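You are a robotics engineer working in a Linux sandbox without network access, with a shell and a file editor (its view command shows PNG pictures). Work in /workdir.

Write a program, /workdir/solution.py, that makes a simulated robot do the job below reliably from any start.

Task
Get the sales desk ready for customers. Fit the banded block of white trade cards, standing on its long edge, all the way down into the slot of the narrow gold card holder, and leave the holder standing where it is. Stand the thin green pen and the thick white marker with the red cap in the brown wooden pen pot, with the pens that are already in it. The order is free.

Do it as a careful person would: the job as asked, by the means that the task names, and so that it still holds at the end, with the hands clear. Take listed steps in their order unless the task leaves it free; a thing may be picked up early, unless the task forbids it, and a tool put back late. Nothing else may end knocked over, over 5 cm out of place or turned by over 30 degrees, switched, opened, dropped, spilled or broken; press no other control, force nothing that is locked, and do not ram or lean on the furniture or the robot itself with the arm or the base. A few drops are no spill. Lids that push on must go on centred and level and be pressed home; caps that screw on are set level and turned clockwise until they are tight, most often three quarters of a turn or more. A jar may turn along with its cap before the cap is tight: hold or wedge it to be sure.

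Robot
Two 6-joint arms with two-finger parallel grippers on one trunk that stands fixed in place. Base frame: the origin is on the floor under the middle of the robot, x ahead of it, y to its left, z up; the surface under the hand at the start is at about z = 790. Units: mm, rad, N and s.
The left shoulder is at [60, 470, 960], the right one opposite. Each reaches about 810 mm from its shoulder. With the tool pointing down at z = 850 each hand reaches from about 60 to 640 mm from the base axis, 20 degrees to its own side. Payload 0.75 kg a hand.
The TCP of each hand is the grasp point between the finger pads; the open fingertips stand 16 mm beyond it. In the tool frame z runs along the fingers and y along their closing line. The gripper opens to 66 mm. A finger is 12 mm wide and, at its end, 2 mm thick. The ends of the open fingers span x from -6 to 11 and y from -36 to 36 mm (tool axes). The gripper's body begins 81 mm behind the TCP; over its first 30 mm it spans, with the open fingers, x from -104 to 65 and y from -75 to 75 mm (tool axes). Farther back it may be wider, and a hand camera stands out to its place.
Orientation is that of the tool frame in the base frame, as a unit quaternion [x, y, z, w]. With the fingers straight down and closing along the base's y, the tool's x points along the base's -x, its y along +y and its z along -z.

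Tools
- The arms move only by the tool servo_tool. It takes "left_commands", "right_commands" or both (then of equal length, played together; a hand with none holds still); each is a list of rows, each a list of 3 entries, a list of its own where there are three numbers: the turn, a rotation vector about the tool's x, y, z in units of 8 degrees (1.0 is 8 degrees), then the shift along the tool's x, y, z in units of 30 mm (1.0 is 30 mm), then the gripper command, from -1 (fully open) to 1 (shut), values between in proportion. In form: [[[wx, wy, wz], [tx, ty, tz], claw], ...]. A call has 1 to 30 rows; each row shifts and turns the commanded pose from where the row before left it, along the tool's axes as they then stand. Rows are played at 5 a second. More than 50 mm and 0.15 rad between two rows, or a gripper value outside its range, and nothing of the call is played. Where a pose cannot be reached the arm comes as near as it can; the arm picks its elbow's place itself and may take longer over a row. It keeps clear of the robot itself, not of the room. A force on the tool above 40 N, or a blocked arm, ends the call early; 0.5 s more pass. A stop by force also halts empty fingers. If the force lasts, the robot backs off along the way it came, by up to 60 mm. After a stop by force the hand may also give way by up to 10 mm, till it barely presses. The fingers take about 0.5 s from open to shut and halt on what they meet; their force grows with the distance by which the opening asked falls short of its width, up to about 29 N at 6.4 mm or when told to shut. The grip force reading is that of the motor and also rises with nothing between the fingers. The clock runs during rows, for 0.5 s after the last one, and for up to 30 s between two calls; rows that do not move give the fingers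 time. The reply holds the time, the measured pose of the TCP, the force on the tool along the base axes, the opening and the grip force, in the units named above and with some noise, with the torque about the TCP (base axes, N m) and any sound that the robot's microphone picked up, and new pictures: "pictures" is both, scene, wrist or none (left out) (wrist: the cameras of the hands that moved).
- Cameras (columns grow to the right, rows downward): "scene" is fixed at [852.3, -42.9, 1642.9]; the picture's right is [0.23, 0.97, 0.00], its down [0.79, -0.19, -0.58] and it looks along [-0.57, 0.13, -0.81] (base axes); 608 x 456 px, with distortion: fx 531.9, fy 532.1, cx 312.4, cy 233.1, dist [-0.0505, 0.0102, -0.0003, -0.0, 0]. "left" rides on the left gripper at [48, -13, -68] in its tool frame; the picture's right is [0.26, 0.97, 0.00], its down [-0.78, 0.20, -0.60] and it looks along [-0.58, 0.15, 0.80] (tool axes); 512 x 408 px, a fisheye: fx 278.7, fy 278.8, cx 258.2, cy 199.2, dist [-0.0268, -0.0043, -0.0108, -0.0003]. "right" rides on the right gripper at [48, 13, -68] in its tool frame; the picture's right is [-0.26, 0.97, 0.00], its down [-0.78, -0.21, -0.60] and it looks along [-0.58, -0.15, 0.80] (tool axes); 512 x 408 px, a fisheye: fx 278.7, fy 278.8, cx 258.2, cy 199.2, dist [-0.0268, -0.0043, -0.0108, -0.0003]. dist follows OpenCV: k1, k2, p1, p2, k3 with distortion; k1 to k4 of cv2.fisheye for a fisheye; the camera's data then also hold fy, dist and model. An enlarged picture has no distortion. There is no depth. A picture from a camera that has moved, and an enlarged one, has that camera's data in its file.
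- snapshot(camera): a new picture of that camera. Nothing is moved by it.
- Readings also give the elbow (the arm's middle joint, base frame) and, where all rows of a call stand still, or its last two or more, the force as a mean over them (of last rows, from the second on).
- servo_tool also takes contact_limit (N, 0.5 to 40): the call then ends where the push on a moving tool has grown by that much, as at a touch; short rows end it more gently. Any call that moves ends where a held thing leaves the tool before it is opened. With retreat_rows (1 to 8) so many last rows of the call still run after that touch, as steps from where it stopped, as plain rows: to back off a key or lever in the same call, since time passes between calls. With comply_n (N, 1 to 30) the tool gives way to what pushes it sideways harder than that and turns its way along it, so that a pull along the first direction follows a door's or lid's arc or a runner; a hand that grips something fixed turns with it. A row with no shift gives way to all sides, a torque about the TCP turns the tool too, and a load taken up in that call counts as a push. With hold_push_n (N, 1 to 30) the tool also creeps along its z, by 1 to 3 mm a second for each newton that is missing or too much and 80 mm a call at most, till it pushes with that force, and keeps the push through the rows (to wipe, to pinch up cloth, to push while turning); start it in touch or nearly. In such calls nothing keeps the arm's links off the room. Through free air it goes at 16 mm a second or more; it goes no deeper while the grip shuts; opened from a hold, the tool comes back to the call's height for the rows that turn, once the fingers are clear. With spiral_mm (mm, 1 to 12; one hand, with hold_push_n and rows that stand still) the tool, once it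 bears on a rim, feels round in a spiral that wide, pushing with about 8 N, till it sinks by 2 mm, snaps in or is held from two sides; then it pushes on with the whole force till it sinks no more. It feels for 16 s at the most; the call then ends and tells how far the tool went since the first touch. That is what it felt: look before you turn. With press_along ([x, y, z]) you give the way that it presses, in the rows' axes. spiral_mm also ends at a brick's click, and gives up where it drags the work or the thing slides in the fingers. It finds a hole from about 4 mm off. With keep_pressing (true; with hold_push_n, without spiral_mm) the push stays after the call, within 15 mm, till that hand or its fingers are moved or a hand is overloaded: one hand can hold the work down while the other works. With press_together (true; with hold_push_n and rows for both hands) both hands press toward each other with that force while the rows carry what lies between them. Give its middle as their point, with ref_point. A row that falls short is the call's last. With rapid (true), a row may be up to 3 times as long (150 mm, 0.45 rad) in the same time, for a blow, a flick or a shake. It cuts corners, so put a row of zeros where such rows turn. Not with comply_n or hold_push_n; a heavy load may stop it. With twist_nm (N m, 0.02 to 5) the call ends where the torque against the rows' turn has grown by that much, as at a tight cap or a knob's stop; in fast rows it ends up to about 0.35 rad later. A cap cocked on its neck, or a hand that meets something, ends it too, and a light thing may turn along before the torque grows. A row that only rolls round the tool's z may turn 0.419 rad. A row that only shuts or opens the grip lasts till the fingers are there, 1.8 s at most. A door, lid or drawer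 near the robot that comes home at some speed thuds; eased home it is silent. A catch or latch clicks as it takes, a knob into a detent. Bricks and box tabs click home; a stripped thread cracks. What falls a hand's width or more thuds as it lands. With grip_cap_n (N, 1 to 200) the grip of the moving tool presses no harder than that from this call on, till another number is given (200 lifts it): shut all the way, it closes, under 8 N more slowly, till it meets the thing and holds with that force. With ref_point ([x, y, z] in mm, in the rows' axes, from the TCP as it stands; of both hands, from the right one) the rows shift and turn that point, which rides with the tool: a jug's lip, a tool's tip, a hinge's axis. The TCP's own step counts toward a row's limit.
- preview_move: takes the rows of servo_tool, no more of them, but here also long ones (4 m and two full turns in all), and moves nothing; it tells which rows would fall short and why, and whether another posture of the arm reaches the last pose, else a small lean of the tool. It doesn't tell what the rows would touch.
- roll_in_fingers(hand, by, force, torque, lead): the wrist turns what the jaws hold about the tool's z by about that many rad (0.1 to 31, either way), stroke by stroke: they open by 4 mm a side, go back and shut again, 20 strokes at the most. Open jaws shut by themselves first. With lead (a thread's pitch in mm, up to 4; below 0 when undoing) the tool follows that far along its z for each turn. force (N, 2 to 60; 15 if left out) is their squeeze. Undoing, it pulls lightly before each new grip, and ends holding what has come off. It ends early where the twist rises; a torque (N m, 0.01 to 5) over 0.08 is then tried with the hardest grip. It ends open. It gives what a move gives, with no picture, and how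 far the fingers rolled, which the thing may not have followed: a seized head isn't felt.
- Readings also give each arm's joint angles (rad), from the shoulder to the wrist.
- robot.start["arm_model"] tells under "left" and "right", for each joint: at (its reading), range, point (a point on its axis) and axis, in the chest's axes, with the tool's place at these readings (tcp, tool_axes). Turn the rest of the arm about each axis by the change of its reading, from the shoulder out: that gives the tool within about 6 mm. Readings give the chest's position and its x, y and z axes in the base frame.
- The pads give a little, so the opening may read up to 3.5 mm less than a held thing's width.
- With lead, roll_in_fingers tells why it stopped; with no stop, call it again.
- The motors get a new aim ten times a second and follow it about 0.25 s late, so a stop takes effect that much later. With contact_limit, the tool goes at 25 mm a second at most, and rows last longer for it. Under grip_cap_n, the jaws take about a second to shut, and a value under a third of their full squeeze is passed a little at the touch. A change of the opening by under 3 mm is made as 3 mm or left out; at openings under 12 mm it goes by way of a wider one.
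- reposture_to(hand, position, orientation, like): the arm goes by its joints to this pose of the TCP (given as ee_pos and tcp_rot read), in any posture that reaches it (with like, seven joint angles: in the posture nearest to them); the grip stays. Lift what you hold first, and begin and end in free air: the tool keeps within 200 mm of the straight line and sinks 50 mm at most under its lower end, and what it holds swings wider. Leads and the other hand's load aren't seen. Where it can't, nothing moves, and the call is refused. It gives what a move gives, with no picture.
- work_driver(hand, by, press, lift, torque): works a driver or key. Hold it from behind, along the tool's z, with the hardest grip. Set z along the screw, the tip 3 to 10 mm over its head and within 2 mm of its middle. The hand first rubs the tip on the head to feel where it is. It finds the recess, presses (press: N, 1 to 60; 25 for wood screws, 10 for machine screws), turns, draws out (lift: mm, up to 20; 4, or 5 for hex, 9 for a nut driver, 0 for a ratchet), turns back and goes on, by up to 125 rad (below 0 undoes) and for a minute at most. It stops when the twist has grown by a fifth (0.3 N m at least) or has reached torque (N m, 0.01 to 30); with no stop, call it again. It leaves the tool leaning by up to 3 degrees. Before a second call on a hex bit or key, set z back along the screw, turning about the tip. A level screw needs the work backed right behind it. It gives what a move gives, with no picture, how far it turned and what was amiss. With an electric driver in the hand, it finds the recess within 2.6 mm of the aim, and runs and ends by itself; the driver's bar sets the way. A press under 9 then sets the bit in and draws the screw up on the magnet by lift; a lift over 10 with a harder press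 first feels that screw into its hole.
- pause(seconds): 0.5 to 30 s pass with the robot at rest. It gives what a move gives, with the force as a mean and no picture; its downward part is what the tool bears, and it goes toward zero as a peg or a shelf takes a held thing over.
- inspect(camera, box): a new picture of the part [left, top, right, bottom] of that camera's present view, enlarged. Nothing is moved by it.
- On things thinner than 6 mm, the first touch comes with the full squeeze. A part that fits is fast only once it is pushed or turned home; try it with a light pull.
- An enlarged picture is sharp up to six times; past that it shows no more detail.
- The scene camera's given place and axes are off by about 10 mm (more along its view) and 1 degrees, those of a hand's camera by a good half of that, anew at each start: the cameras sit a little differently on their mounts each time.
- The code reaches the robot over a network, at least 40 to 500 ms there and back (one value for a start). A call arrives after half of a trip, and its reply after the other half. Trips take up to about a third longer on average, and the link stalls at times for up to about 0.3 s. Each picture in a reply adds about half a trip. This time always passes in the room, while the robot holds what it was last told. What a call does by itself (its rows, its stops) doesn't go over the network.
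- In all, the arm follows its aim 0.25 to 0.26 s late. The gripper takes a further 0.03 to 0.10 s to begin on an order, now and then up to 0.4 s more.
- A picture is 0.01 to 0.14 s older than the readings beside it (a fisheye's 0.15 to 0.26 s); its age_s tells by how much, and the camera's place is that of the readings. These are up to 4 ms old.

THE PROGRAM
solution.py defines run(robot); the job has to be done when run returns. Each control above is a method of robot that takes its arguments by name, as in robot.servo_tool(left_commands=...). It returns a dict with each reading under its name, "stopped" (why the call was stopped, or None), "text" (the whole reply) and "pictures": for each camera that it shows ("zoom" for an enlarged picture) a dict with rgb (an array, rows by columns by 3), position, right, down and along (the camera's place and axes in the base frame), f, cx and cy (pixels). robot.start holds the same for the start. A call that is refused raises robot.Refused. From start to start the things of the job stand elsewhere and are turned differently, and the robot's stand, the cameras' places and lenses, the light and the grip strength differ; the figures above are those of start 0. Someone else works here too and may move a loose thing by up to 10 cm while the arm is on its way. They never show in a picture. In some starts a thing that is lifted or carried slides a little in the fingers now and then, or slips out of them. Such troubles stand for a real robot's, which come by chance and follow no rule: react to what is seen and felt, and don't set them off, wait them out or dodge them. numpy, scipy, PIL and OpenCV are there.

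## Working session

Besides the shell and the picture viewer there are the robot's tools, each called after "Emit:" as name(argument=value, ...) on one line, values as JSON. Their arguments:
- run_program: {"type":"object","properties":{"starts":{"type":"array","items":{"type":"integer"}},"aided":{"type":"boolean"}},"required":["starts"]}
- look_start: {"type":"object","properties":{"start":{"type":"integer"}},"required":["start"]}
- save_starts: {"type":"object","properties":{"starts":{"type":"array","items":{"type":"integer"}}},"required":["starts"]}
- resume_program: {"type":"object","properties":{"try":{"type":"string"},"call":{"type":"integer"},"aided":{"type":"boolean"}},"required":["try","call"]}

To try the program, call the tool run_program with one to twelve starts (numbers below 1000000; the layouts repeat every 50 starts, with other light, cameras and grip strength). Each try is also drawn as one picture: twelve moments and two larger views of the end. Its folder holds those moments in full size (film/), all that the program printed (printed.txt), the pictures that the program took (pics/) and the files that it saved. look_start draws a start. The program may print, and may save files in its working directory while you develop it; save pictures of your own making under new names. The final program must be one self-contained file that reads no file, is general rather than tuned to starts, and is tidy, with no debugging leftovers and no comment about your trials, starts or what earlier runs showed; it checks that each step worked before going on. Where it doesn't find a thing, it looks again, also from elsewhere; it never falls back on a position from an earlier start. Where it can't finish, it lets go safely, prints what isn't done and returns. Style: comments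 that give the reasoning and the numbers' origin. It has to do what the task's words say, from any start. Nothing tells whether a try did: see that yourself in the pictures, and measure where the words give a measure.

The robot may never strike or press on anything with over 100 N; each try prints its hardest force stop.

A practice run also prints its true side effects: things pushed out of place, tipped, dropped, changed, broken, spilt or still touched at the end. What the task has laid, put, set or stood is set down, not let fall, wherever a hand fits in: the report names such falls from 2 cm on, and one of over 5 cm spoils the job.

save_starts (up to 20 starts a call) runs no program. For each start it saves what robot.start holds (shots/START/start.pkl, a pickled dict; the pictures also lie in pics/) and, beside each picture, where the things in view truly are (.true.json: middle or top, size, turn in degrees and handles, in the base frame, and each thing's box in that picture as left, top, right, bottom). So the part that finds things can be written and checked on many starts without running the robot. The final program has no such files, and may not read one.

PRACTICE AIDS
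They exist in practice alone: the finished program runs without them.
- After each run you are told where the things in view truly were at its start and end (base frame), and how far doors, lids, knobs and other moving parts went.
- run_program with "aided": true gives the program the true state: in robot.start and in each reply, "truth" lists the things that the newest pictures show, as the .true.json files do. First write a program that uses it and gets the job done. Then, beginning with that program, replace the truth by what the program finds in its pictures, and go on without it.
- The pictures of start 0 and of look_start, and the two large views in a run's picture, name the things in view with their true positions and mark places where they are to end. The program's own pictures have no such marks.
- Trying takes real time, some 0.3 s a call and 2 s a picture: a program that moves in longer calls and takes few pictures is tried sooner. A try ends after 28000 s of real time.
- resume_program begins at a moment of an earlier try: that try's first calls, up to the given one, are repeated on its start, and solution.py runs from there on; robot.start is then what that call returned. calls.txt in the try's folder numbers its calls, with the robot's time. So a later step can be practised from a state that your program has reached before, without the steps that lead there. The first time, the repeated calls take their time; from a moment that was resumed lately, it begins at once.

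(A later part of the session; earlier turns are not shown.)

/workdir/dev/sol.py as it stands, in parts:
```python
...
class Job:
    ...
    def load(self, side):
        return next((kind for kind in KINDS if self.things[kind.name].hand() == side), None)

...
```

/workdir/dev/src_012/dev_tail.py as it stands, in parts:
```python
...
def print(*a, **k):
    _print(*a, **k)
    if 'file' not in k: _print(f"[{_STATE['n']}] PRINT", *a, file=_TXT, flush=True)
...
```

View /workdir/dev/m.png

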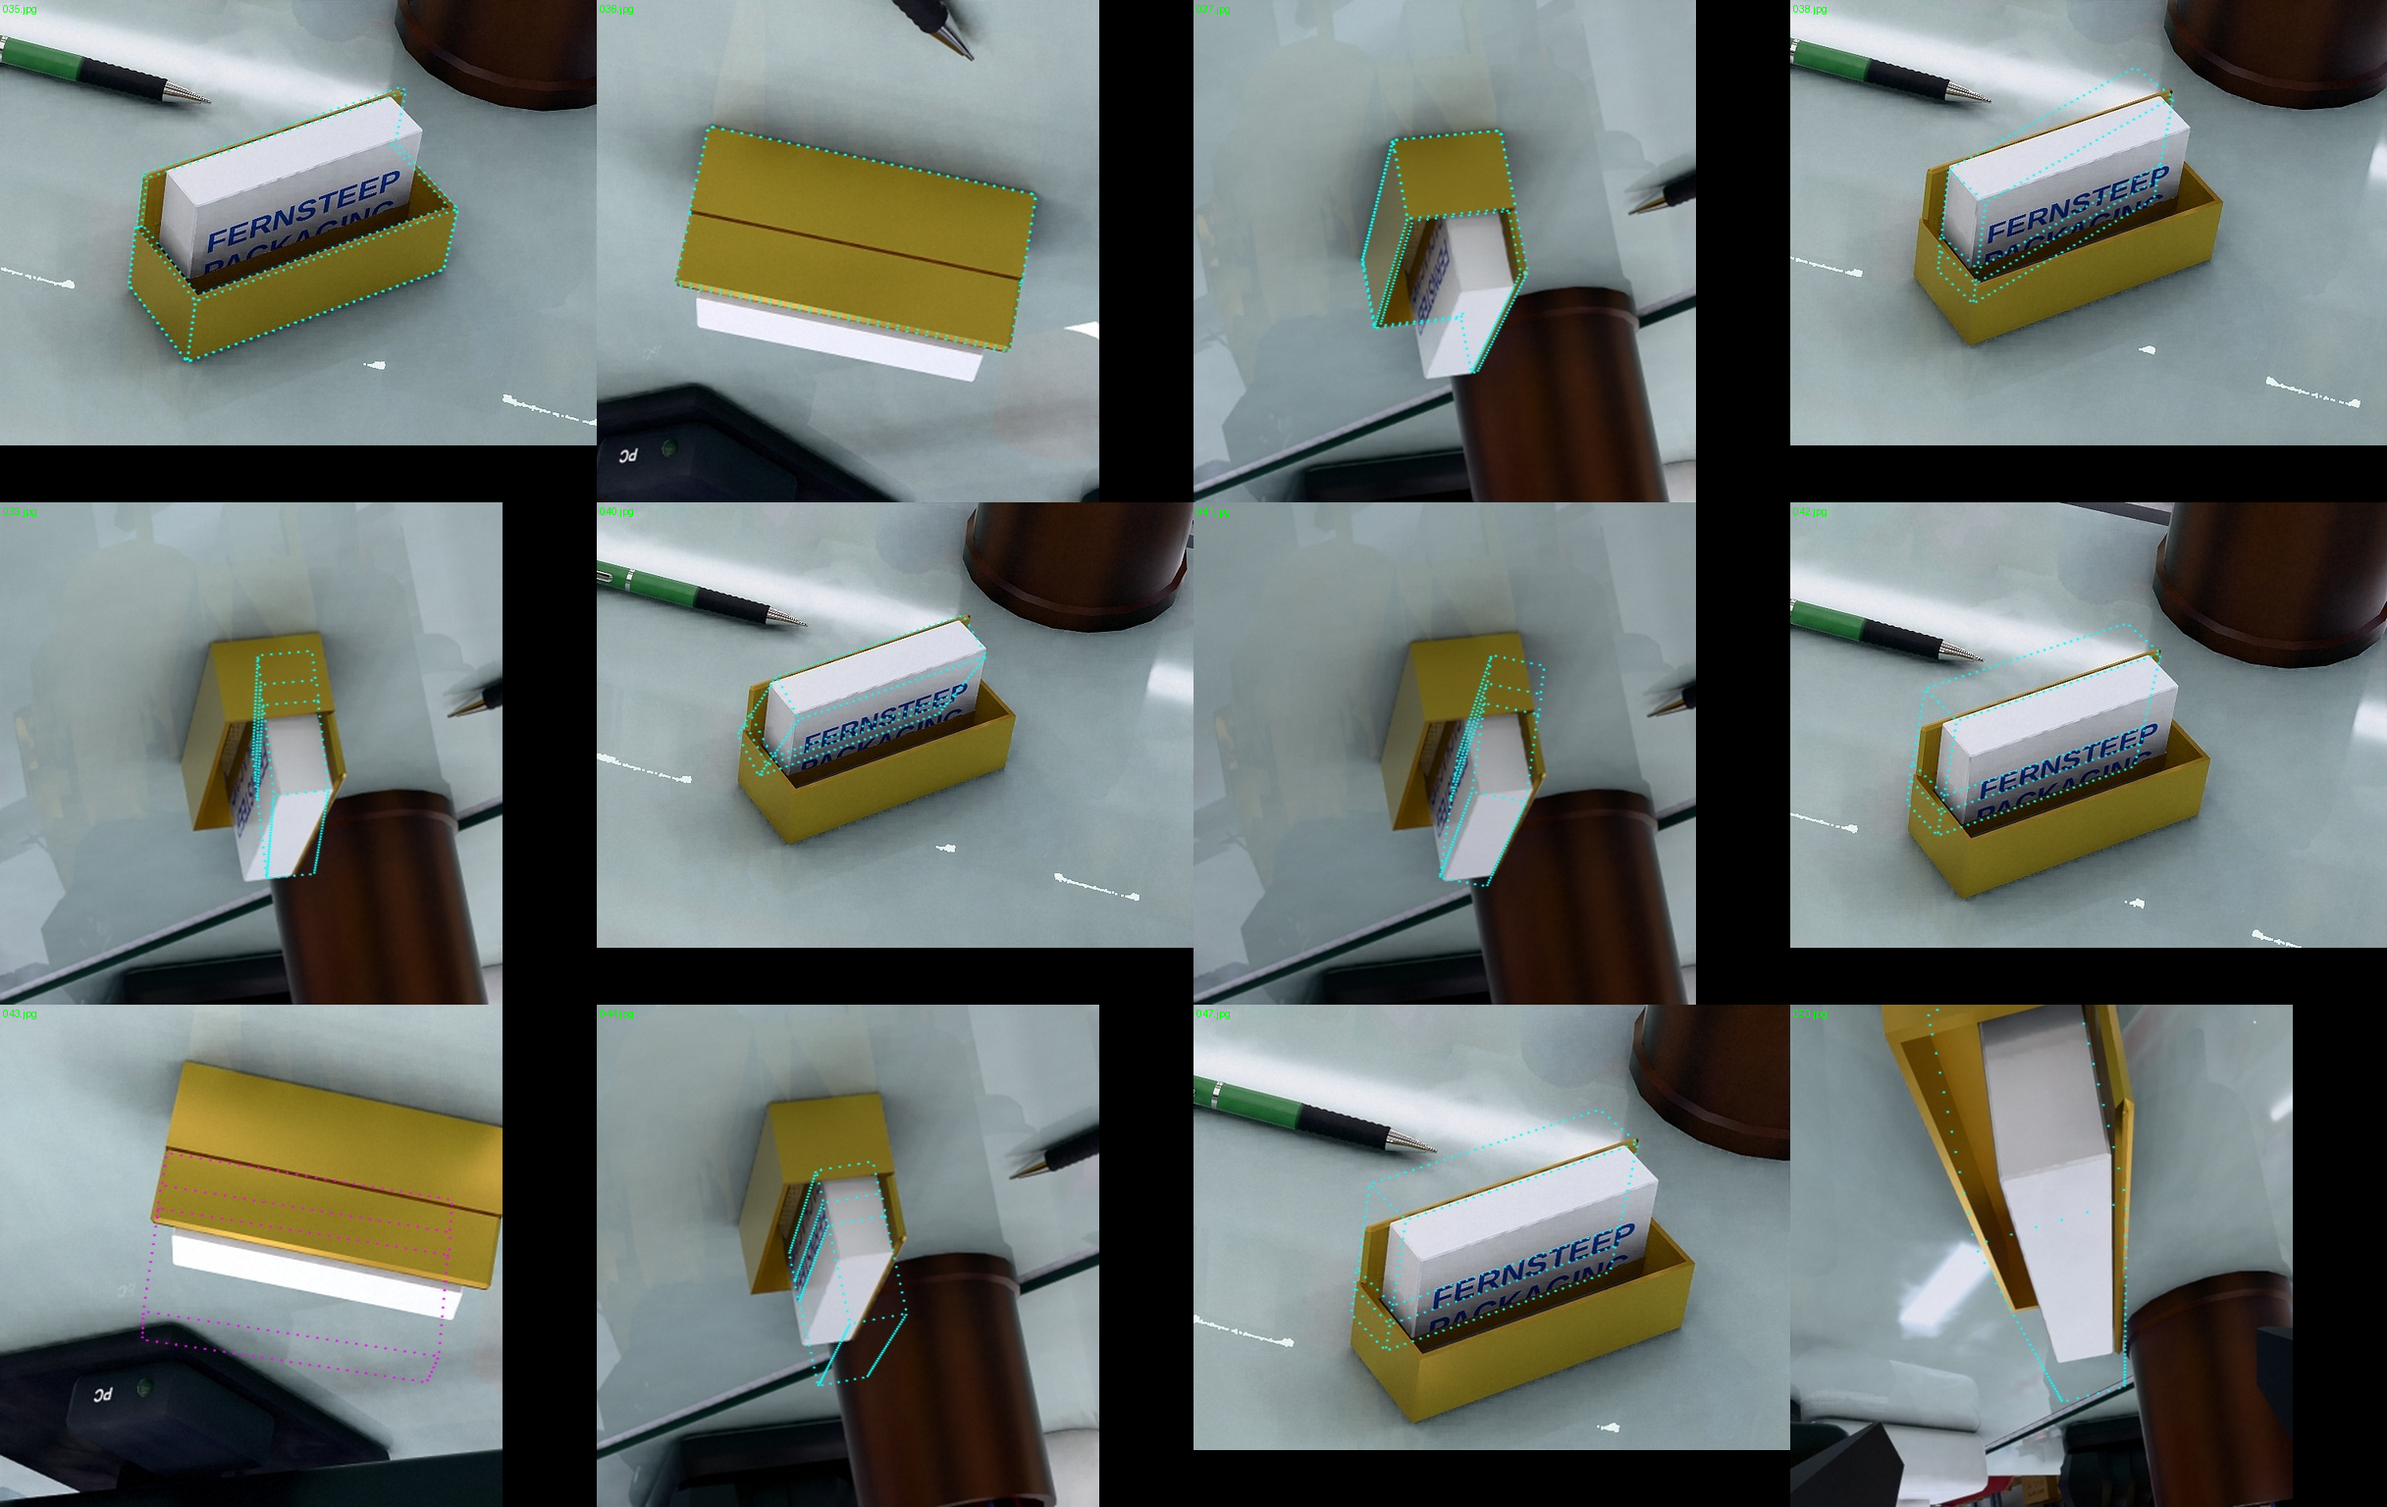

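```bash
cd /workdir && for s in 10 11 16; do echo == $s; grep -v "hidden\|#[0-9]* \|off \[" runs/012_start$s/dev.txt | cut -c1-210; done
```

```text
== 10
[11 20s] MONITOR [ 760. -145.] [11.9 55.5]
[28 55s] MONITOR [ 740. -190.] [14.   3.9]
[44 87s] MONITOR [ 730. -190.] [5.6 9.2]
[44 87s] PREPARED spots 110 
[49 87s] PLAN cards 8.3 r 0.5 p[ 364. -157.  843.] tilt20 hd-64 q[-18.  76. -57.] | HOME r 7.8 p[366.  10. 847.] tilt23 hd-26 q[ -23.   89. -119.]
[53 98s] grip right 40 -> 40.0
[56 102s] lowered right [-0.2  0.9  0.4] 0.3deg F [1.8, 2.0, 4.7] misses 0.9/1 0.5/-0 0.9/0
[58 104s] grip right 0 -> 19.0
[68 115s] lowered right [ 0.4 -0.4 -2.7] 0.6deg F [-3.5, -7.6, 1.0] misses 0.8/-1 0.6/-0 1.2/-3
[76 123s] lowered right [0.4 0.1 1.5] 0.2deg F [-1.2, -4.3, 4.8] misses 0.8/-1 0.6/2 1.0/0 0.4/1
[78 125s] grip right 27 -> 26.9
[80 128s] LET GO cards [-1.  -2.3 32.3]
[89 138s] IS_HOME cards True [ 0.3  0.2 31.2]
[101 153s] POTPENS 18-27 114-117 162-219 294-294 doubt 1.1533203125
[101 153s] PLAN marker 14.3 l 5.3 p[ 454. -140.  807.] tilt45 hd-64 q[ 11.  35. -16.] | HOME l 9.0 p[605. 285. 936.] tilt46 hd-33 q[ 19.  48. 158.]
[108 170s] grip left 37 -> 37.0
[109 171s] STOPPED servo_tool stopped in row 4 (left hand): the force on the tool passed its limit at 40 N (the readings are from after the stop); the commanded pose is now the measured one
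[109] PRINT Setback: the left arm was stopped: stopped in row 4 (left hand): the force on the tool passed its limit at 40 N (the readings are from after the stop); the commanded pose is now the measured one.
[115 175s] POTPENS 18-27 114-117 162-219 294-294 doubt 0.944580078125
[115 175s] PLAN marker 14.3 l 5.3 p[ 454. -139.  807.] tilt45 hd-64 q[ 11.  35. -16.] | HOME l 9.0 p[605. 285. 936.] tilt46 hd-33 q[ 19.  48. 158.]
[117 179s] grip left 37 -> 37.0
[120 183s] lowered left [0.1 0.9 0.2] 0.4deg F [-11.9, 16.0, 5.9] misses 1.3/1 0.7/-0 2.4/-8 1.0/-3 1.2/-4 0.9/0
[122 185s] grip left 0 -> 19.0
[136 206s] lowered left [-0.1  0.6 -0.5] 0.1deg F [3.0, -1.3, -0.5] misses 1.7/-3 2.6/-2 1.5/2 0.6/-2 0.9/2 0.6/-0
[146 216s] lowered left [0.5 0.  0.6] 0.4deg F [4.0, 1.3, 5.1] misses 0.6/2 0.8/-1 0.5/0 0.7/0 0.6/0 0.7/1
[148 218s] grip left 24 -> 24.1
[150 222s] LET GO marker [10.3 23.  87.2]
[158 232s] IS_HOME marker True [10.3 23.  73.5]
[169 246s] POTPENS 0-3 114-117 195-204 291-297 doubt 1.6015625
[169 246s] PLAN pen 12.8 l 9.4 p[371. 177. 808.] tilt30 hd-59 q[ 35.  18. -51.] | HOME l 3.4 p[579. 217. 921.] tilt65 hd46 q[-65.  93. -97.]
[175 257s] grip left 30 -> 30.0
[178 261s] lowered left [1.1 0.5 1.8] 0.3deg F [-0.8, 0.7, 7.7] misses 1.3/0 1.5/-1 0.8/-0 0.5/-0 1.2/2
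[180 263s] grip left 0 -> 7.8
[193 281s] lowered left [-0.  -0.   0.5] 0.2deg F [23.3, -22.6, 2.7] misses 1.7/-2 1.0/-0 0.6/1 0.6/1 0.5/0
[204 292s] lowered left [-0.4 -0.4 -0.2] 0.2deg F [3.3, -4.9, 5.1] misses 0.5/-1 0.9/-1 0.8/-0 1.0/-0 0.6/0 0.6/-0 0.5/-0
[206 294s] grip left 17 -> 16.8
[208 298s] LET GO pen [ -9.4 -23.3  82.5]
[215 306s] IS_HOME pen True [ -9.4 -23.3  77. ]
[223 314s] IS_HOME cards True [-0.   1.3 30.3]
[231 324s] IS_HOME marker True [10.3 23.  73.5]
[233] PRINT The cards: seen in the holder.
[233] PRINT The marker: seen in the pot.
[233] PRINT The pen: seen in the pot.
[233 330s] END real 725 cpu 47 MB 277
== 11
[11 19s] MONITOR [ 790. -220.] [  5.5 -20.1]
[28 59s] MONITOR [ 780. -220.] [  3.9 -25.1]
[47 103s] MONITOR [ 770. -205.] [-5.4 -7.8]
[47 103s] PREPARED spots 108 
[52 103s] PLAN cards 22.9 r 3.5 p[ 467. -128.  848.] tilt20 hd107 q[21. 69. 99.] | HOME r 19.3 p[ 594. -104.  869.] tilt29 hd59 q[15. 63. 99.]
[56 125s] grip right 40 -> 40.0
[59 130s] lowered right [-0.7 -0.3  0.4] 0.3deg F [1.5, 0.8, 5.9] misses 1.3/1 0.7/3 0.8/0
[61 132s] grip right 0 -> 19.1
[62 135s] STOPPED servo_tool stopped in row 8 (right hand): the held thing left the tool; the commanded pose is now the measured one
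[62] PRINT Setback: the right arm was stopped: stopped in row 8 (right hand): the held thing left the tool; the commanded pose is now the measured one.
[64 138s] grip right 22 -> 22.0
[72 149s] PLAN cards 22.9 r 3.5 p[ 472. -143.  848.] tilt20 hd110 q[21. 70. 95.] | HOME r 19.4 p[ 594. -103.  869.] tilt29 hd59 q[15. 63. 99.]
[76 172s] grip right 40 -> 39.6
[78 176s] lowered right [ 0.7  0.5 -0.8] 0.2deg F [1.9, 0.9, 6.1] misses 1.9/-2 0.9/-1
[80 178s] grip right 0 -> 19.1
[91 192s] lowered right [-0.8  0.7 -0.8] 0.2deg F [4.0, 1.5, 6.1] misses 0.5/-3 1.2/-4 1.3/-2 1.0/-1
[98 200s] lowered right [-0.5  0.3  0.6] 0.3deg F [1.8, 0.8, 5.0] misses 0.5/2 0.8/2 0.7/1
[100 202s] grip right 27 -> 27.0
[102 206s] LET GO cards [ 0.1  6.8 51.2]
[110 214s] IS_HOME cards True [-0.5 -1.9 29.4]
[125 242s] POTPENS 15-24 108-117 195-207 294-297 doubt 3.66265869140625
[125 242s] PLAN marker 12.9 r 0.0 p[ 562. -312.  807.] tilt0 hd62 q[  0.  71. -44.] | relay r 12.9 p[ 468. -108.  806.] tilt0 hd-135 q[ -0.  75. -93.]
[134 257s] PLAN marker 12.9 r 0.0 p[ 526. -289.  807.] tilt0 hd-121 q[ -0.  67. -38.] | relay r 12.9 p[ 508. -148.  806.] tilt0 hd-135 q[ -0.  77. -99.]
[138 267s] grip right 37 -> 37.1
[141 272s] lowered right [0.2 0.5 0.9] 0.3deg F [2.7, 0.8, 5.1] misses 0.4/-1 0.6/0 0.9/1 0.3/-1 0.5/1
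[143 275s] grip right 0 -> 15.8
[153 290s] lowered right [1.9 0.7 2.7] 0.6deg F [16.6, 10.4, 11.9] misses 0.8/-3 1.2/1 1.1/1 1.9/3 2.1/3
[155 292s] grip right 37 -> 37.8
[157 296s] LET GO marker False
[162 297s] POTPENS 15-24 108-117 195-207 294-297 doubt 3.6578521728515625
[162 297s] PLAN marker 5.9 l 2.8 p[ 466. -103.  803.] tilt45 hd-45 q[ -18.   28. -156.] | HOME l 3.2 p[644. 225. 942.] tilt45 hd-17 q[-7. 56.  5.]
[169 318s] grip left 37 -> 37.1
[174 325s] lowered left [-0.7 -0.9  0. ] 0.2deg F [-12.1, 21.2, 5.8] misses 2.0/-4 1.0/-3 1.3/-5 1.4/-4 1.4/-2 1.6/2 1.2/0
[176 327s] grip left 0 -> 15.8
[177 330s] STOPPED servo_tool stopped in row 7 (left hand): the held thing left the tool; the commanded pose is now the measured one
[177] PRINT Setback: the left arm was stopped: stopped in row 7 (left hand): the held thing left the tool; the commanded pose is now the measured one.
[179 333s] grip left 22 -> 22.0
[184 336s] POTPENS 15-24 108-117 195-207 294-297 doubt 3.6566505432128906
[191 350s] PLAN marker 5.9 l 2.8 p[ 464. -101.  803.] tilt45 hd-46 q[ -18.   28. -156.] | HOME l 3.2 p[644. 226. 942.] tilt45 hd-17 q[-7. 56.  5.]
[197 365s] grip left 37 -> 37.1
[201 371s] lowered left [ 0.7 -0.7  1.6] 0.3deg F [-12.3, 21.5, 6.7] misses 0.8/-5 0.9/-4 0.8/-3 1.1/-2 1.0/2
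[203 374s] grip left 0 -> 15.8
[216 395s] lowered left [ 1.   0.6 -1.4] 0.3deg F [26.3, -11.0, 5.5] misses 0.7/-2 2.7/-1 0.7/-1 0.9/-1 1.2/-1
[226 408s] lowered left [ 1.1 -0.1  1. ] 0.2deg F [2.8, -0.8, 6.2] misses 0.9/-2 0.6/3 0.9/2 0.7/-0 0.6/0 1.1/1
[228 410s] grip left 24 -> 24.8
[230 414s] LET GO marker [ -6.2 -23.9  89.1]
[237 422s] IS_HOME marker True [ -6.2 -23.9  73.5]
[253 453s] POTPENS 33-45 108-120 186-198 297-300 doubt 5.0625
[253 453s] PLAN pen 11.3 l 2.6 p[485. 176. 805.] tilt30 hd-124 q[31. 75. 70.] | HOME l 8.7 p[680. 248. 941.] tilt55 hd-36 q[ 25.  46. -29.]
[259 469s] grip left 30 -> 29.9
[262 473s] lowered left [-0.   0.9 -0.5] 0.4deg F [1.1, 0.7, 4.8] misses 0.8/1 1.7/-1 0.7/-1 0.8/-2 0.9/-1
[264 476s] grip left 0 -> 11.2
[275 494s] lowered left [-0.8 -0.7  0.1] 0.6deg F [28.3, -5.3, 3.8] misses 1.0/-2 1.6/-1 0.7/-2 1.1/0
[286 509s] lowered left [ 0.1 -0.6  1. ] 0.3deg F [2.9, -0.1, 4.8] misses 0.7/1 0.9/2 0.5/-0 0.6/0 0.3/-0 1.0/1 1.1/-0 0.6/1
[288 511s] grip left 17 -> 16.9
[290 515s] LET GO pen [26.5 -7.6 90.9]
[297 523s] IS_HOME pen True [26.5 -7.6 77. ]
[306 533s] IS_HOME cards True [-0.3 -2.2 29.6]
[314 545s] IS_HOME marker True [ -6.2 -23.9  73.5]
[316] PRINT The cards: seen in the holder.
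[316] PRINT The marker: seen in the pot.
[316] PRINT The pen: seen in the pot.
[316 553s] END real 1143 cpu 77 MB 282
== 16
[5 0s] hunt failed pot scene
[14 23s] MONITOR [ 670. -130.] None
[18 23s] hunt failed pot scene
[36 61s] MONITOR [ 690. -130.] [ 8.8 15.7]
[54 107s] MONITOR [ 690. -145.] [8.6 2.4]
[54 107s] PREPARED spots 123 
[59 107s] PLAN cards 7.6 l 1.0 p[391. -38. 845.] tilt10 hd-73 q[  3.  78. -16.] | HOME l 6.6 p[422. 128. 849.] tilt15 hd146 q[   2.  100. -121.]
[65 127s] grip left 40 -> 40.0
[68 132s] lowered left [ 1.2 -0.3 -1. ] 0.3deg F [3.2, -3.2, 5.5] misses 0.8/-2 0.7/-1 1.2/-1
[70 134s] grip left 0 -> 19.0
[78 142s] ONWARD True l 3.7 p[427. 133. 858.] tilt21 hd178 q[  12.  103. -125.]
[86 153s] lowered left [-0.9  0.9 -0.2] 0.1deg F [23.5, -18.3, 1.0] misses 0.7/2 1.2/-0
[93 162s] lowered left [ 1.2 -0.7  0.3] 0.2deg F [4.7, -2.9, 8.3] misses 0.3/-1 1.5/1 1.4/0
[95 165s] grip left 27 -> 27.0
[97 169s] LET GO cards [ 1.  -2.3 31.2]
[105 177s] IS_HOME cards True [ 1.9  0.4 30.2]
[122 207s] POTPENS 21-30 111-117 201-210 291-297 doubt 4.70703125
[122 207s] PLAN marker 13.5 r 0.0 p[ 452. -268.  807.] tilt0 hd115 q[  0.  59. -88.] | relay r 13.5 p[ 451. -153.  806.] tilt0 hd15 q[ -0.  67. 114.]
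[128 224s] grip right 37 -> 36.9
[132 230s] lowered right [0.2 0.4 0. ] 0.2deg F [1.9, 1.1, 5.3] misses 1.2/-1 0.7/1 1.2/-0 0.4/0 0.5/1 0.5/0
[134 232s] grip right 0 -> 15.6
[145 252s] lowered right [-0.4  0.2  0.9] 0.0deg F [2.2, 1.5, 6.6] misses 0.6/-1 0.9/-1 1.0/0 0.7/-1 0.4/1
[147 254s] grip right 37 -> 37.7
[149 259s] LET GO marker False
[160 276s] POTPENS 21-30 111-117 201-210 291-297 doubt 2.476806640625
[160 276s] PLAN marker 6.5 l 2.1 p[432. -84. 803.] tilt45 hd-75 q[ 38.  28. 128.] | HOME l 4.4 p[541. 307. 933.] tilt45 hd67 q[-47. 107.  93.]
[167 294s] grip left 37 -> 36.9
[171 300s] lowered left [1.  0.5 0.8] 0.3deg F [-12.3, 17.9, 11.1] misses 0.9/-1 0.5/-0 1.2/-3 1.4/-2 1.3/-2 1.1/1
[173 302s] grip left 0 -> 15.6
[184 321s] lowered left [ 0.2  0.3 -1.2] 0.3deg F [23.4, -17.0, 6.5] misses 0.5/-2 2.2/-4 0.7/-2 0.6/-1
[194 334s] lowered left [ 0.2 -0.1  0.3] 0.3deg F [1.8, -2.6, 6.2] misses 0.7/-2 1.6/-1 1.4/-1 0.5/-1 0.6/-1 0.5/0
[196 336s] grip left 24 -> 24.7
[198 341s] LET GO marker [-22.9   9.6  78.7]
[205 348s] IS_HOME marker True [-22.9   9.6  73.5]
[219 373s] POTPENS 36-45 111-114 198-207 285-297 doubt 2.640625
[219 373s] PLAN pen 13.3 l 0.0 p[437. 298. 807.] tilt0 hd59 q[-0. 56. 84.] | relay l 13.3 p[463.  63. 806.] tilt0 hd-60 q[   0.   82. -105.]
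[225 392s] grip left 30 -> 29.9
[228 397s] lowered left [1.8 0.6 1.1] 0.2deg F [3.0, -1.0, 8.5] misses 1.6/1 0.9/-0 1.8/0 0.4/-0 1.9/1
[230 400s] grip left 0 -> 10.9
[242 423s] lowered left [ 0.3 -0.2  1.6] 0.2deg F [2.6, -2.6, 5.6] misses 0.9/-1 1.7/-4 1.5/-0 1.2/1 0.3/-0 0.4/2
[244 426s] grip left 30 -> 29.9
[246 430s] LET GO pen False
[250 431s] POTPENS 36-45 111-114 198-207 285-297 doubt 2.640625
[250 431s] PLAN pen 5.9 l 5.0 p[457.  59. 803.] tilt45 hd30 q[-47.  76. -75.] | HOME l 1.0 p[593. 296. 935.] tilt40 hd-15 q[-3. 53.  5.]
[254 441s] grip left 30 -> 29.9
[259 449s] lowered left [ 0.7 -0.4  1.2] 0.3deg F [-11.6, 19.1, 7.1] misses 0.6/1 0.3/-1 3.8/-11 1.0/-6 1.1/-2 1.9/-5 0.8/1
[261 451s] grip left 0 -> 10.9
[262 454s] STOPPED servo_tool stopped in row 8 (left hand): the held thing left the tool; the commanded pose is now the measured one
[262] PRINT Setback: the left arm was stopped: stopped in row 8 (left hand): the held thing left the tool; the commanded pose is now the measured one.
[264 457s] grip left 22 -> 22.1
[266 457s] POTPENS 36-45 111-114 198-207 285-297 doubt 2.640625
[273 470s] PLAN pen 6.5 l 5.6 p[453.  47. 803.] tilt45 hd33 q[-46.  81. -75.] | HOME l 1.0 p[593. 296. 935.] tilt40 hd-15 q[-3. 53.  5.]
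[279 485s] grip left 30 -> 29.6
[281 489s] lowered left [-0.4 -0.2  1. ] 0.1deg F [0.2, -3.1, 6.6] misses 0.9/-2 0.5/1
[283 491s] grip left 0 -> 8.3
[295 511s] lowered left [0.  1.4 1.9] 0.4deg F [19.4, -6.0, 5.3] misses 1.1/-3 0.7/-1 1.2/1 1.0/-2 1.4/2
[306 526s] lowered left [ 0.  -1.  -0.3] 0.2deg F [3.1, -2.3, 7.1] misses 0.4/-1 1.4/1 2.4/1 1.8/-0 0.9/-0 0.7/-1 1.0/-0
[308 528s] grip left 17 -> 16.9
[310 532s] LET GO pen [27.5 -8.3 79.4]
[317 539s] IS_HOME pen True [27.5 -8.3 77. ]
[324 545s] IS_HOME cards True [ 1.7  0.6 30.1]
[330 554s] IS_HOME marker True [-22.9   9.6  73.5]
[332] PRINT The cards: seen in the holder.
[332] PRINT The marker: seen in the pot.
[332] PRINT The pen: seen in the pot.
[332 562s] END real 1256 cpu 69 MB 300
```

```bash
cd /workdir && cat src/30_vision.py
```

```text
# ---------------------------------------------------------------------------------------------------
# Pictures
# ---------------------------------------------------------------------------------------------------

# A shape's pose in a camera, with the share and the number of its edge samples that agree with it.
Fit = namedtuple("Fit", "pose bias information share count")


def sample(image, pixels):
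    pixels = pixels.astype(np.float32)
    return cv2.remap(image, pixels[..., 0], pixels[..., 1], cv2.INTER_LINEAR, borderMode=cv2.BORDER_REPLICATE)


class View:
    """One picture with its lens and with the stances that the arms had when it was taken."""

    def __init__(self, source, picture, stances):
        self.source, self.lens, self.stances, self.rgb = source, picture, stances, picture["rgb"]
        self.size = np.array(self.rgb.shape[1::-1])
        self.colours = self.layers = self.contrast = None

    def pixels(self, points):
        """Project points given in the camera's frame, by OpenCV's lens models."""
        lens, model = self.lens, self.lens.get("model")
        x, y, z = np.moveaxis(points, -1, 0)
        if model == "fisheye":
            radius = np.hypot(x, y) + 1e-9
            angle = np.minimum(np.arctan2(radius, z), 1.45)
            scale = angle * np.polyval([*lens["dist"][::-1], 1], angle ** 2) / radius
        else:
            scale = 1 / np.maximum(z, 1e-3)
            if model == "radial":
                square = np.minimum((x * x + y * y) * scale ** 2, 1.5)
                scale = scale * np.polyval([lens["dist"][4], lens["dist"][1], lens["dist"][0], 1], square)
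        return np.stack([lens["f"] * x * scale + lens["cx"], lens.get("fy", lens["f"]) * y * scale + lens["cy"]], -1)

    def shows(self, pixels, border=0):
        return ((pixels >= border) & (pixels <= self.size - 1 - border)).all(-1)

    def desk_colour(self, camera, known):
        """The desk's colour in this picture. With `known` from this camera, only similar pixels count."""
        spots = grid(np.arange(300, 700, 5), np.arange(-450, 350, 5), [DESK])
        pixels = self.pixels(apply(inverse(camera), spots))
        pixels = pixels[self.shows(pixels)].astype(int)
        values = self.rgb[pixels[:, 1], pixels[:, 0]].astype(float)
        values = values[(values.min(1) > 80) & (values.min(1) > 0.72 * values.max(1))]
        if known is not None:
            ratio = np.log(values / known)
            values = values[(abs(ratio[:, 0] - ratio[:, 1]) < 0.04) & (abs(ratio[:, 1] - ratio[:, 2]) < 0.05)]
        if len(values) >= 30:
            return np.median(values, axis=0)
        return known if known is not None else np.array([175.0, 190.0, 185.0])  # pale grey-green glass

    def classify(self, desk):
        """Rate each pixel for each paint. Colours are taken relative to the desk, which cancels the light."""
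        rgb, desk = self.rgb.astype(np.float32), desk.astype(np.float32)
        logs = np.log((cv2.GaussianBlur(rgb, (0, 0), 0.7) + 10) / (desk + 10))
        light, warm, yellow = logs.max(2), logs[..., 0] - logs[..., 1], logs[..., 1] - logs[..., 2]
        bright, grey = ramp(light, -0.65, -0.45), ramp(abs(yellow), 0.16, 0.10)
        # White paper is 7 to 10 % redder than the greenish desk, less so where the picture burns out.
        lit = np.minimum(desk * 1.25, 255) + 10
        redder = float(np.clip(np.log(lit[1] / lit[0]), 0.04, 0.09))
        paper = ramp(warm, 0.3 * redder, 0.7 * redder)
        ochre = ramp(warm, 0.0, 0.08) * ramp(warm, 1.15, 0.95)
        maps = {
            "gold": ochre * ramp(yellow, 0.25, 0.5) * ramp(light, -1.7, -1.3),
            "band": ochre * ramp(warm, 0.1, 0.2) * ramp(yellow, 0.1, 0.3) * ramp(light, -1.3, -0.9),
            "white": bright * ramp(yellow, 0.16, 0.10) * paper * ramp(warm, 0.28, 0.2),
            "red": ramp(warm, 0.45, 0.8) * ramp(yellow / np.maximum(warm, 0.1), 0.5, 0.3) * ramp(light, -1.6, -1.2),
            "green": ramp(warm, -0.12, -0.3) * ramp(yellow, 0.05, 0.2),
            "brown": ramp(warm, 0.14, 0.28) * ramp(yellow, -0.05, 0.05) * ramp(light, -0.3, -0.55)
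            * ramp(yellow, 1.0, 0.75),
            "dark": ramp(light, -0.75, -1.1) * ramp(abs(warm - 0.05), 0.4, 0.25) * ramp(abs(yellow), 0.4, 0.25),
            "any": np.zeros_like(light),
            "desk": bright * grey * (1 - paper) * ramp(warm, -0.14, -0.08),
        }
        # The pot's flanks are so dark that they have hardly any colour.
        maps["brown"] = np.maximum(maps["brown"], 0.55 * ramp(light, -0.6, -0.9) * ramp(warm, -0.2, -0.1)
                                   * ramp(yellow, -0.35, -0.25))
        self.colours = np.stack([(100 * maps[name]).astype(np.uint8) for name in PAINTS])  # in per cent
        # The cards' print is blue. From afar it blurs into a grey gap in the white, and the band into a
        # dark line with only a trace of its colour.
        square = np.ones((7, 7), np.uint8)
        blue = ramp(yellow, -0.15, -0.35) * ramp(warm, 0.05, -0.1)
        maps["white"] = np.maximum(cv2.morphologyEx(maps["white"], cv2.MORPH_CLOSE, square), 0.7 * blue)
        streak = ramp(cv2.morphologyEx(light, cv2.MORPH_BLACKHAT, square), 0.1, 0.25) * ramp(warm + yellow, 0.06, 0.12)
        maps["band"] = np.maximum(maps["band"], cv2.dilate(streak * bright, square[:3, :3]))
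        # Inside a template the right paint counts for it and bare desk against it. Anything else may be
        # in front of the thing and counts little. In the halo, the thing's paint counts against it.
        inside = [(100 * maps[name] - (1 - maps[name]) * (15 + 85 * maps["desk"])).astype(np.int8) for name in PAINTS]
        self.layers = np.pad([*inside, *-self.colours.astype(np.int8)], ((0, 0), (1, 1), (1, 1)))
        red, green, blue = np.moveaxis(rgb * (180 / desk), 2, 0)
        self.contrast = np.dstack([(red + green + blue) / 3, 2 * (red - green), green - blue])

    def paint(self, index, pixels):
        return sample(self.colours[index], pixels) / np.float32(100)

    def rate(self, points, layers):
        """How well the picture suits each of a template's points (in the camera's frame), from -1 to 1."""
        pixels = np.clip(self.pixels(points) + 1.5, 0, self.size + 1).astype(int)
        return self.layers[layers, pixels[..., 1], pixels[..., 0]] / np.float32(100)

    def match(self, shape, plane, rest, spots, yaw, template=None):
        """Template scores (1 = perfect) of a shape at `spots` of a plane, whose pose in the camera is given."""
        pose = plane @ planar(*spots.mean(0), yaw) @ rest
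        points, layers, weights = template or shape.template(inverse(pose)[:3, 3])
        moves = (spots - spots.mean(0)) @ plane[:3, :2].T
        return self.rate(apply(pose, points).astype(np.float32) + moves[:, None].astype(np.float32), layers) @ weights

    def search(self, shape, plane, rest, spots, yaws, step, count, template=None):
        """The best few distinct (score, x, y, yaw) of a shape on a plane, polished to about a millimetre."""
        distance = np.linalg.norm(apply(plane, [*spots.mean(0), 0]))
        tiles = np.floor(spots / max(15, 0.09 * distance))
        found = []
        for tile in np.unique(tiles, axis=0):
            group = spots[(tiles == tile).all(1)]
            for yaw in yaws:
                scores = self.match(shape, plane, rest, group, yaw, template)
                found.append((scores.max(), *group[scores.argmax()], yaw))
        seeds = []
        for seed in sorted(found, reverse=True)[:150]:
            if len(seeds) < count and all(np.hypot(seed[1] - s[1], seed[2] - s[2]) > 25
                                          or abs(wrap(seed[3] - s[3])) > 40 * DEG for s in seeds):
                seeds.append(seed)
        polished = []
        for best in seeds:
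            for scale in (1, 0.6, 0.35, 0.2):
                group = grid(around(2, 1), around(2, 1)) * step * scale * 0.6 + best[1:3]
                tries = []
                for yaw in best[3] + (around(2, 1) * 4 * DEG * scale if len(yaws) > 1 else np.zeros(1)):
                    scores = self.match(shape, plane, rest, group, yaw, template)
                    tries.append((scores.max(), *group[scores.argmax()], yaw))
                best = max(tries)
            polished.append(best)
        return sorted(polished, reverse=True)

    def likely(self, shape, plane, rest, spots):
        """Those spots near which the picture has some of the shape's main colour."""
        middles = apply(plane, np.c_[spots, np.zeros(len(spots))] + apply(rest, shape.middle) * [0, 0, 1])
        pixels = self.pixels(middles)
        away = cv2.distanceTransform(1 - cv2.erode((self.colours[shape.key] > 60).astype(np.uint8),
                                                   np.ones((2, 2), np.uint8)), cv2.DIST_L2, 3)
        near = np.clip(pixels, 0, self.size - 1)
        gap = away[near[:, 1].astype(int), near[:, 0].astype(int)] + np.linalg.norm(pixels - near, axis=1)
        return spots[gap * np.linalg.norm(middles, axis=1) / self.lens["f"] < 0.42 * shape.radius]

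    def find_edges(self, shape, pose, window, hidden):
        """Look for each model edge within `window` mm: by paint while that is wide, by contrast at the end."""
        points, ways, across, paints = shape.edges(inverse(pose)[:3, 3])
        seen = apply(pose, points)
        pixels = self.pixels(seen)
        keep = self.shows(pixels, 4) & (seen[:, 2] > 30)
        if hidden is not None:
            keep &= ~hidden(seen)
        if keep.sum() < 12:
            return None
        points, ways, across, paints, seen, pixels = (a[keep] for a in (points, ways, across, paints, seen, pixels))
        along = unit(self.pixels(apply(pose, points + 0.2 * ways)) - pixels)
        sideways = self.pixels(apply(pose, points + 0.2 * across)) - pixels
        normal = along[:, ::-1] * [1, -1]
        scale = (sideways * normal).sum(1) / 0.2  # pixels per mm
        normal, scale = normal * np.sign(scale)[:, None], np.maximum(abs(scale), 0.05)
        pitch = np.maximum(window * scale, 2.0) / 12
        offsets = np.arange(-12, 13) * pitch[:, None]
        line = pixels[:, None] + offsets[..., None] * normal[:, None]

        def paint_at(side, distance):
            spots = line + (2 * side - 1) * distance[:, None, None] * normal[:, None]
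            values = np.zeros(offsets.shape, np.float32)
            for paint in np.unique(paints):
                rows = paints == paint
                signs = rows[:, side].astype(np.float32) - (rows[:, 1 - side] & ~rows[:, side])
                values += self.paint(paint, spots) * signs[:, None]
            return values

        near = np.maximum(1.5 * pitch, 2.0)
        before, after = paint_at(0, near), paint_at(1, near)
        own = np.where(paints == MISS, 0, 1)
        backed = np.maximum(before * own[:, :1], after * own[:, 1:])
        outline = paints[:, :1] != paints[:, 1:]
        if window > 1.3:
            strength = (before + after) * (backed > 0.3) * outline
            enough = 0.5
        else:
            steps = sum(sample(self.contrast, line + (k * along + normal)[:, None])
                        - sample(self.contrast, line + (k * along - normal)[:, None]) for k in (-2, -1, 0, 1, 2))
            # An outline has its paint on one side only, a crease on both: that keeps close edges apart.
            fitting = np.where(outline, ramp(before + after, 0.1, 0.8), ramp(before + after, 1.2, 1.8))
            strength = np.linalg.norm(steps, axis=2) / 5 * (0.05 + 0.95 * fitting)
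            strength *= backed.max(1, keepdims=True) > 0.3
            enough = 6
        best = (strength * np.exp(-0.5 * (np.arange(-12, 13) / 12) ** 2)).argmax(1)
        rows = np.arange(len(best))
        top = strength[rows, best]
        # The edge lies in the middle of the hill around the best response.
        hill = np.maximum(strength - 0.7 * top[:, None], 0) * (abs(np.arange(25) - best[:, None]) <= 4)
        offset = (hill * offsets).sum(1) / (hill.sum(1) + 1e-9)
        good = (top > enough) & (best > 0) & (best < 24)
        # Faint creases, and samples with no trace of the thing or of the desk (they lie behind something),
        # aren't held against the fit.
        due = outline[:, 0] & (paints != PAINT["any"]).all(1)
        due &= np.maximum(backed.max(1), self.paint(MISS, line).min(1)) > 0.3
        return (points[good], (pixels + offset[:, None] * normal)[good], normal[good], scale[good]), (due | good).sum()

    def fit(self, shape, pose, spread, hidden=None, first=5.0):
        """Fit a shape's pose in the camera to its edges, from a guess that is good to `spread` (six sigmas).

        `hidden` tells which points in the camera's frame the robot covers. `first` is the widest window.
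        """
        guess, prior = pose, np.diag(np.asarray(spread, float) ** -2)
        windows = [w for w in (14, 10, 7, 5, 3.5, 2.5, 1.7) if w <= first] + [1.2, 1.0, 0.9]
        for window in windows:
            result = self.find_edges(shape, pose, window, hidden)
            if result is None or len(result[0][0]) < 10:
                if window > 1.3 and result is not None:
                    continue
                return None
            (points, pixels, normals, scale), expected = result
            sigma = np.maximum(0.25 * window, 0.5 / scale)
            for _ in range(3):
                seen = apply(pose, points)
                at = self.pixels(seen)
                misses = ((at - pixels) * normals).sum(1) / scale
                slopes = np.stack([((self.pixels(seen + 0.05 * pose[:3, k]) - at) * normals).sum(1)
                                   for k in range(3)], 1) / (0.05 * scale[:, None])
                jacobian = np.c_[np.cross(points, slopes), slopes]
                # Neighbouring samples err alike: all of them together count as about 40 measurements.
                weights = min(1, 40 / len(points)) / (sigma ** 2 + misses ** 2)
                information = jacobian.T @ (jacobian * weights[:, None])
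                pull = jacobian.T @ (weights * misses) + prior @ untwist(inverse(guess) @ pose)
                pose = pose @ twist(-np.linalg.solve(information + prior, pull))
        agreeing = (abs(misses) < np.maximum(0.5, 1.0 / scale)).sum()
        # The survey has its own prior, so the pull of this one is taken out of the result again.
        bias = np.linalg.solve(information + 0.05 * prior, -prior @ untwist(inverse(guess) @ pose))
        if shape.round_about is not None:
            information[shape.round_about] = information[:, shape.round_about] = 0
        return Fit(pose, bias, information, agreeing / expected, agreeing)
```

```bash
cd /workdir && python3 - <<'E'
import pickle,numpy as np
L=pickle.load(open('runs/012_start10/log.pkl','rb'))
for i in range(103,121):
    n,k,r=L[i]
    if 'left_ee_pos' in r: print(i,n,len(k.get('left_commands',[])),r['left_ee_pos'],r['left_ft_force'],r['left_ft_torque'],np.round(np.degrees(r['left_joint angles'])), r['left_elbow'])
n,k,r=L[109]
print(np.round([a+b for a,b,c in k['left_commands']],2)); print(r['text'][:600])
E
```

```text
103 servo_tool 30 [557.0, -27.3, 1024.0] [-21.5, 19.3, -4.2] [0.19, 0.32, -0.1] [ 42.  43.   0.  46.  17.  40. -29.] [243.8, 303.9, 1140.1]
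104 servo_tool 9 [466.8, -140.5, 844.1] [-8.7, 14.0, 2.6] [0.06, 0.09, -0.04] [ 54.  63.   0.  38.  13.  32. -16.] [231.1, 229.9, 1041.1]
105 servo_tool 1 [466.0, -139.3, 841.7] [13.9, -20.1, -2.2] [0.14, -0.01, 0.01] [ 54.  63.   0.  38.  13.  33. -16.] [231.1, 229.9, 1039.8]
106 servo_tool 0 [465.9, -139.3, 841.8] [6.1, -7.9, -1.6] [-0.09, -0.19, 0.05] [ 54.  63.   0.  38.  13.  33. -16.] [231.0, 229.9, 1040.9]
108 servo_tool 2 [465.4, -139.7, 841.4] [16.4, -22.1, -2.5] [0.34, 0.15, -0.08] [ 54.  63.   0.  38.  13.  33. -16.] [230.7, 229.9, 1040.0]
109 servo_tool 4 [462.7, -141.3, 846.1] [8.0, -11.8, 1.3] [0.22, 0.31, -0.07] [ 55.  63.   0.  39.  14.  32. -17.] [231.0, 229.8, 1044.1]
110 pause 0 [462.7, -141.1, 845.7] [8.0, -10.2, 0.9] [0.24, 0.29, -0.04] [ 55.  63.   0.  39.  14.  32. -17.] [231.0, 229.8, 1044.1]
111 servo_tool 4 [463.3, -138.9, 856.0] [-3.4, 3.7, -7.9] [-0.28, -0.13, 0.07] [ 55.  62.   0.  38.  13.  34. -16.] [230.0, 231.2, 1048.8]
112 servo_tool 1 [463.0, -140.0, 857.5] [8.1, -9.7, -1.3] [0.2, 0.04, -0.04] [ 55.  62.   0.  38.  13.  34. -16.] [230.0, 231.2, 1048.0]
117 servo_tool 2 [462.8, -140.1, 859.4] [-2.9, 5.9, -1.6] [-0.04, 0.0, 0.0] [ 55.  62.   0.  38.  13.  35. -16.] [229.8, 231.1, 1049.0]
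118 servo_tool 3 [462.5, -143.7, 856.5] [23.8, -30.7, -5.4] [0.24, 0.15, -0.07] [ 55.  62.   0.  39.  15.  32. -17.] [229.8, 231.1, 1049.0]
119 servo_tool 5 [462.9, -143.1, 835.6] [4.9, -6.1, 5.1] [0.22, 0.26, -0.1] [ 55.  64.   0.  40.  16.  29. -18.] [230.9, 228.9, 1040.0]
120 servo_tool 4 [463.1, -143.1, 820.9] [-11.9, 16.0, 5.9] [0.31, 0.27, -0.11] [ 55.  65.   0.  40.  16.  28. -18.] [232.1, 228.0, 1033.0]
[[ 0.02 -0.06  0.02 -0.21 -0.06 -0.19]
 [ 0.04 -0.09 -0.02 -0.17 -0.06 -0.1 ]
 [ 0.04 -0.09 -0.02 -0.17 -0.06 -0.1 ]
 [ 0.04 -0.09 -0.02 -0.17 -0.06 -0.1 ]]
t: 171.0
left_ee_pos: [462.7, -141.3, 846.1]
left_tcp_rot: [0.477, 0.783, -0.221, 0.332]
left_ft_force: [8.0, -11.8, 1.3]
left_ft_torque: [0.22, 0.31, -0.07]
left_finger_gap: 37.0
left_grip_force: 0.1
left_joint angles: [0.953, 1.098, 0.0, 0.679, 0.246, 0.567, -0.293]
left_elbow: [231.0, 229.8, 1044.1]
right_ee_pos: [295.4, -362.3, 1041.9]
right_tcp_rot: [-0.509, 0.744, 0.24, 0.359]
right_ft_force: [-0.6, 0.7, -1.4]
right_ft_torque: [0.03, -0.1, -0.16]
right_finger_gap: 66.1
right_grip_force: 0.2
right_joint angles: [-0.206, -0.559, 0.0, 2.395, 0.932, 1.269, -1.686]
right_elbow: [-45.9, -448.0
```

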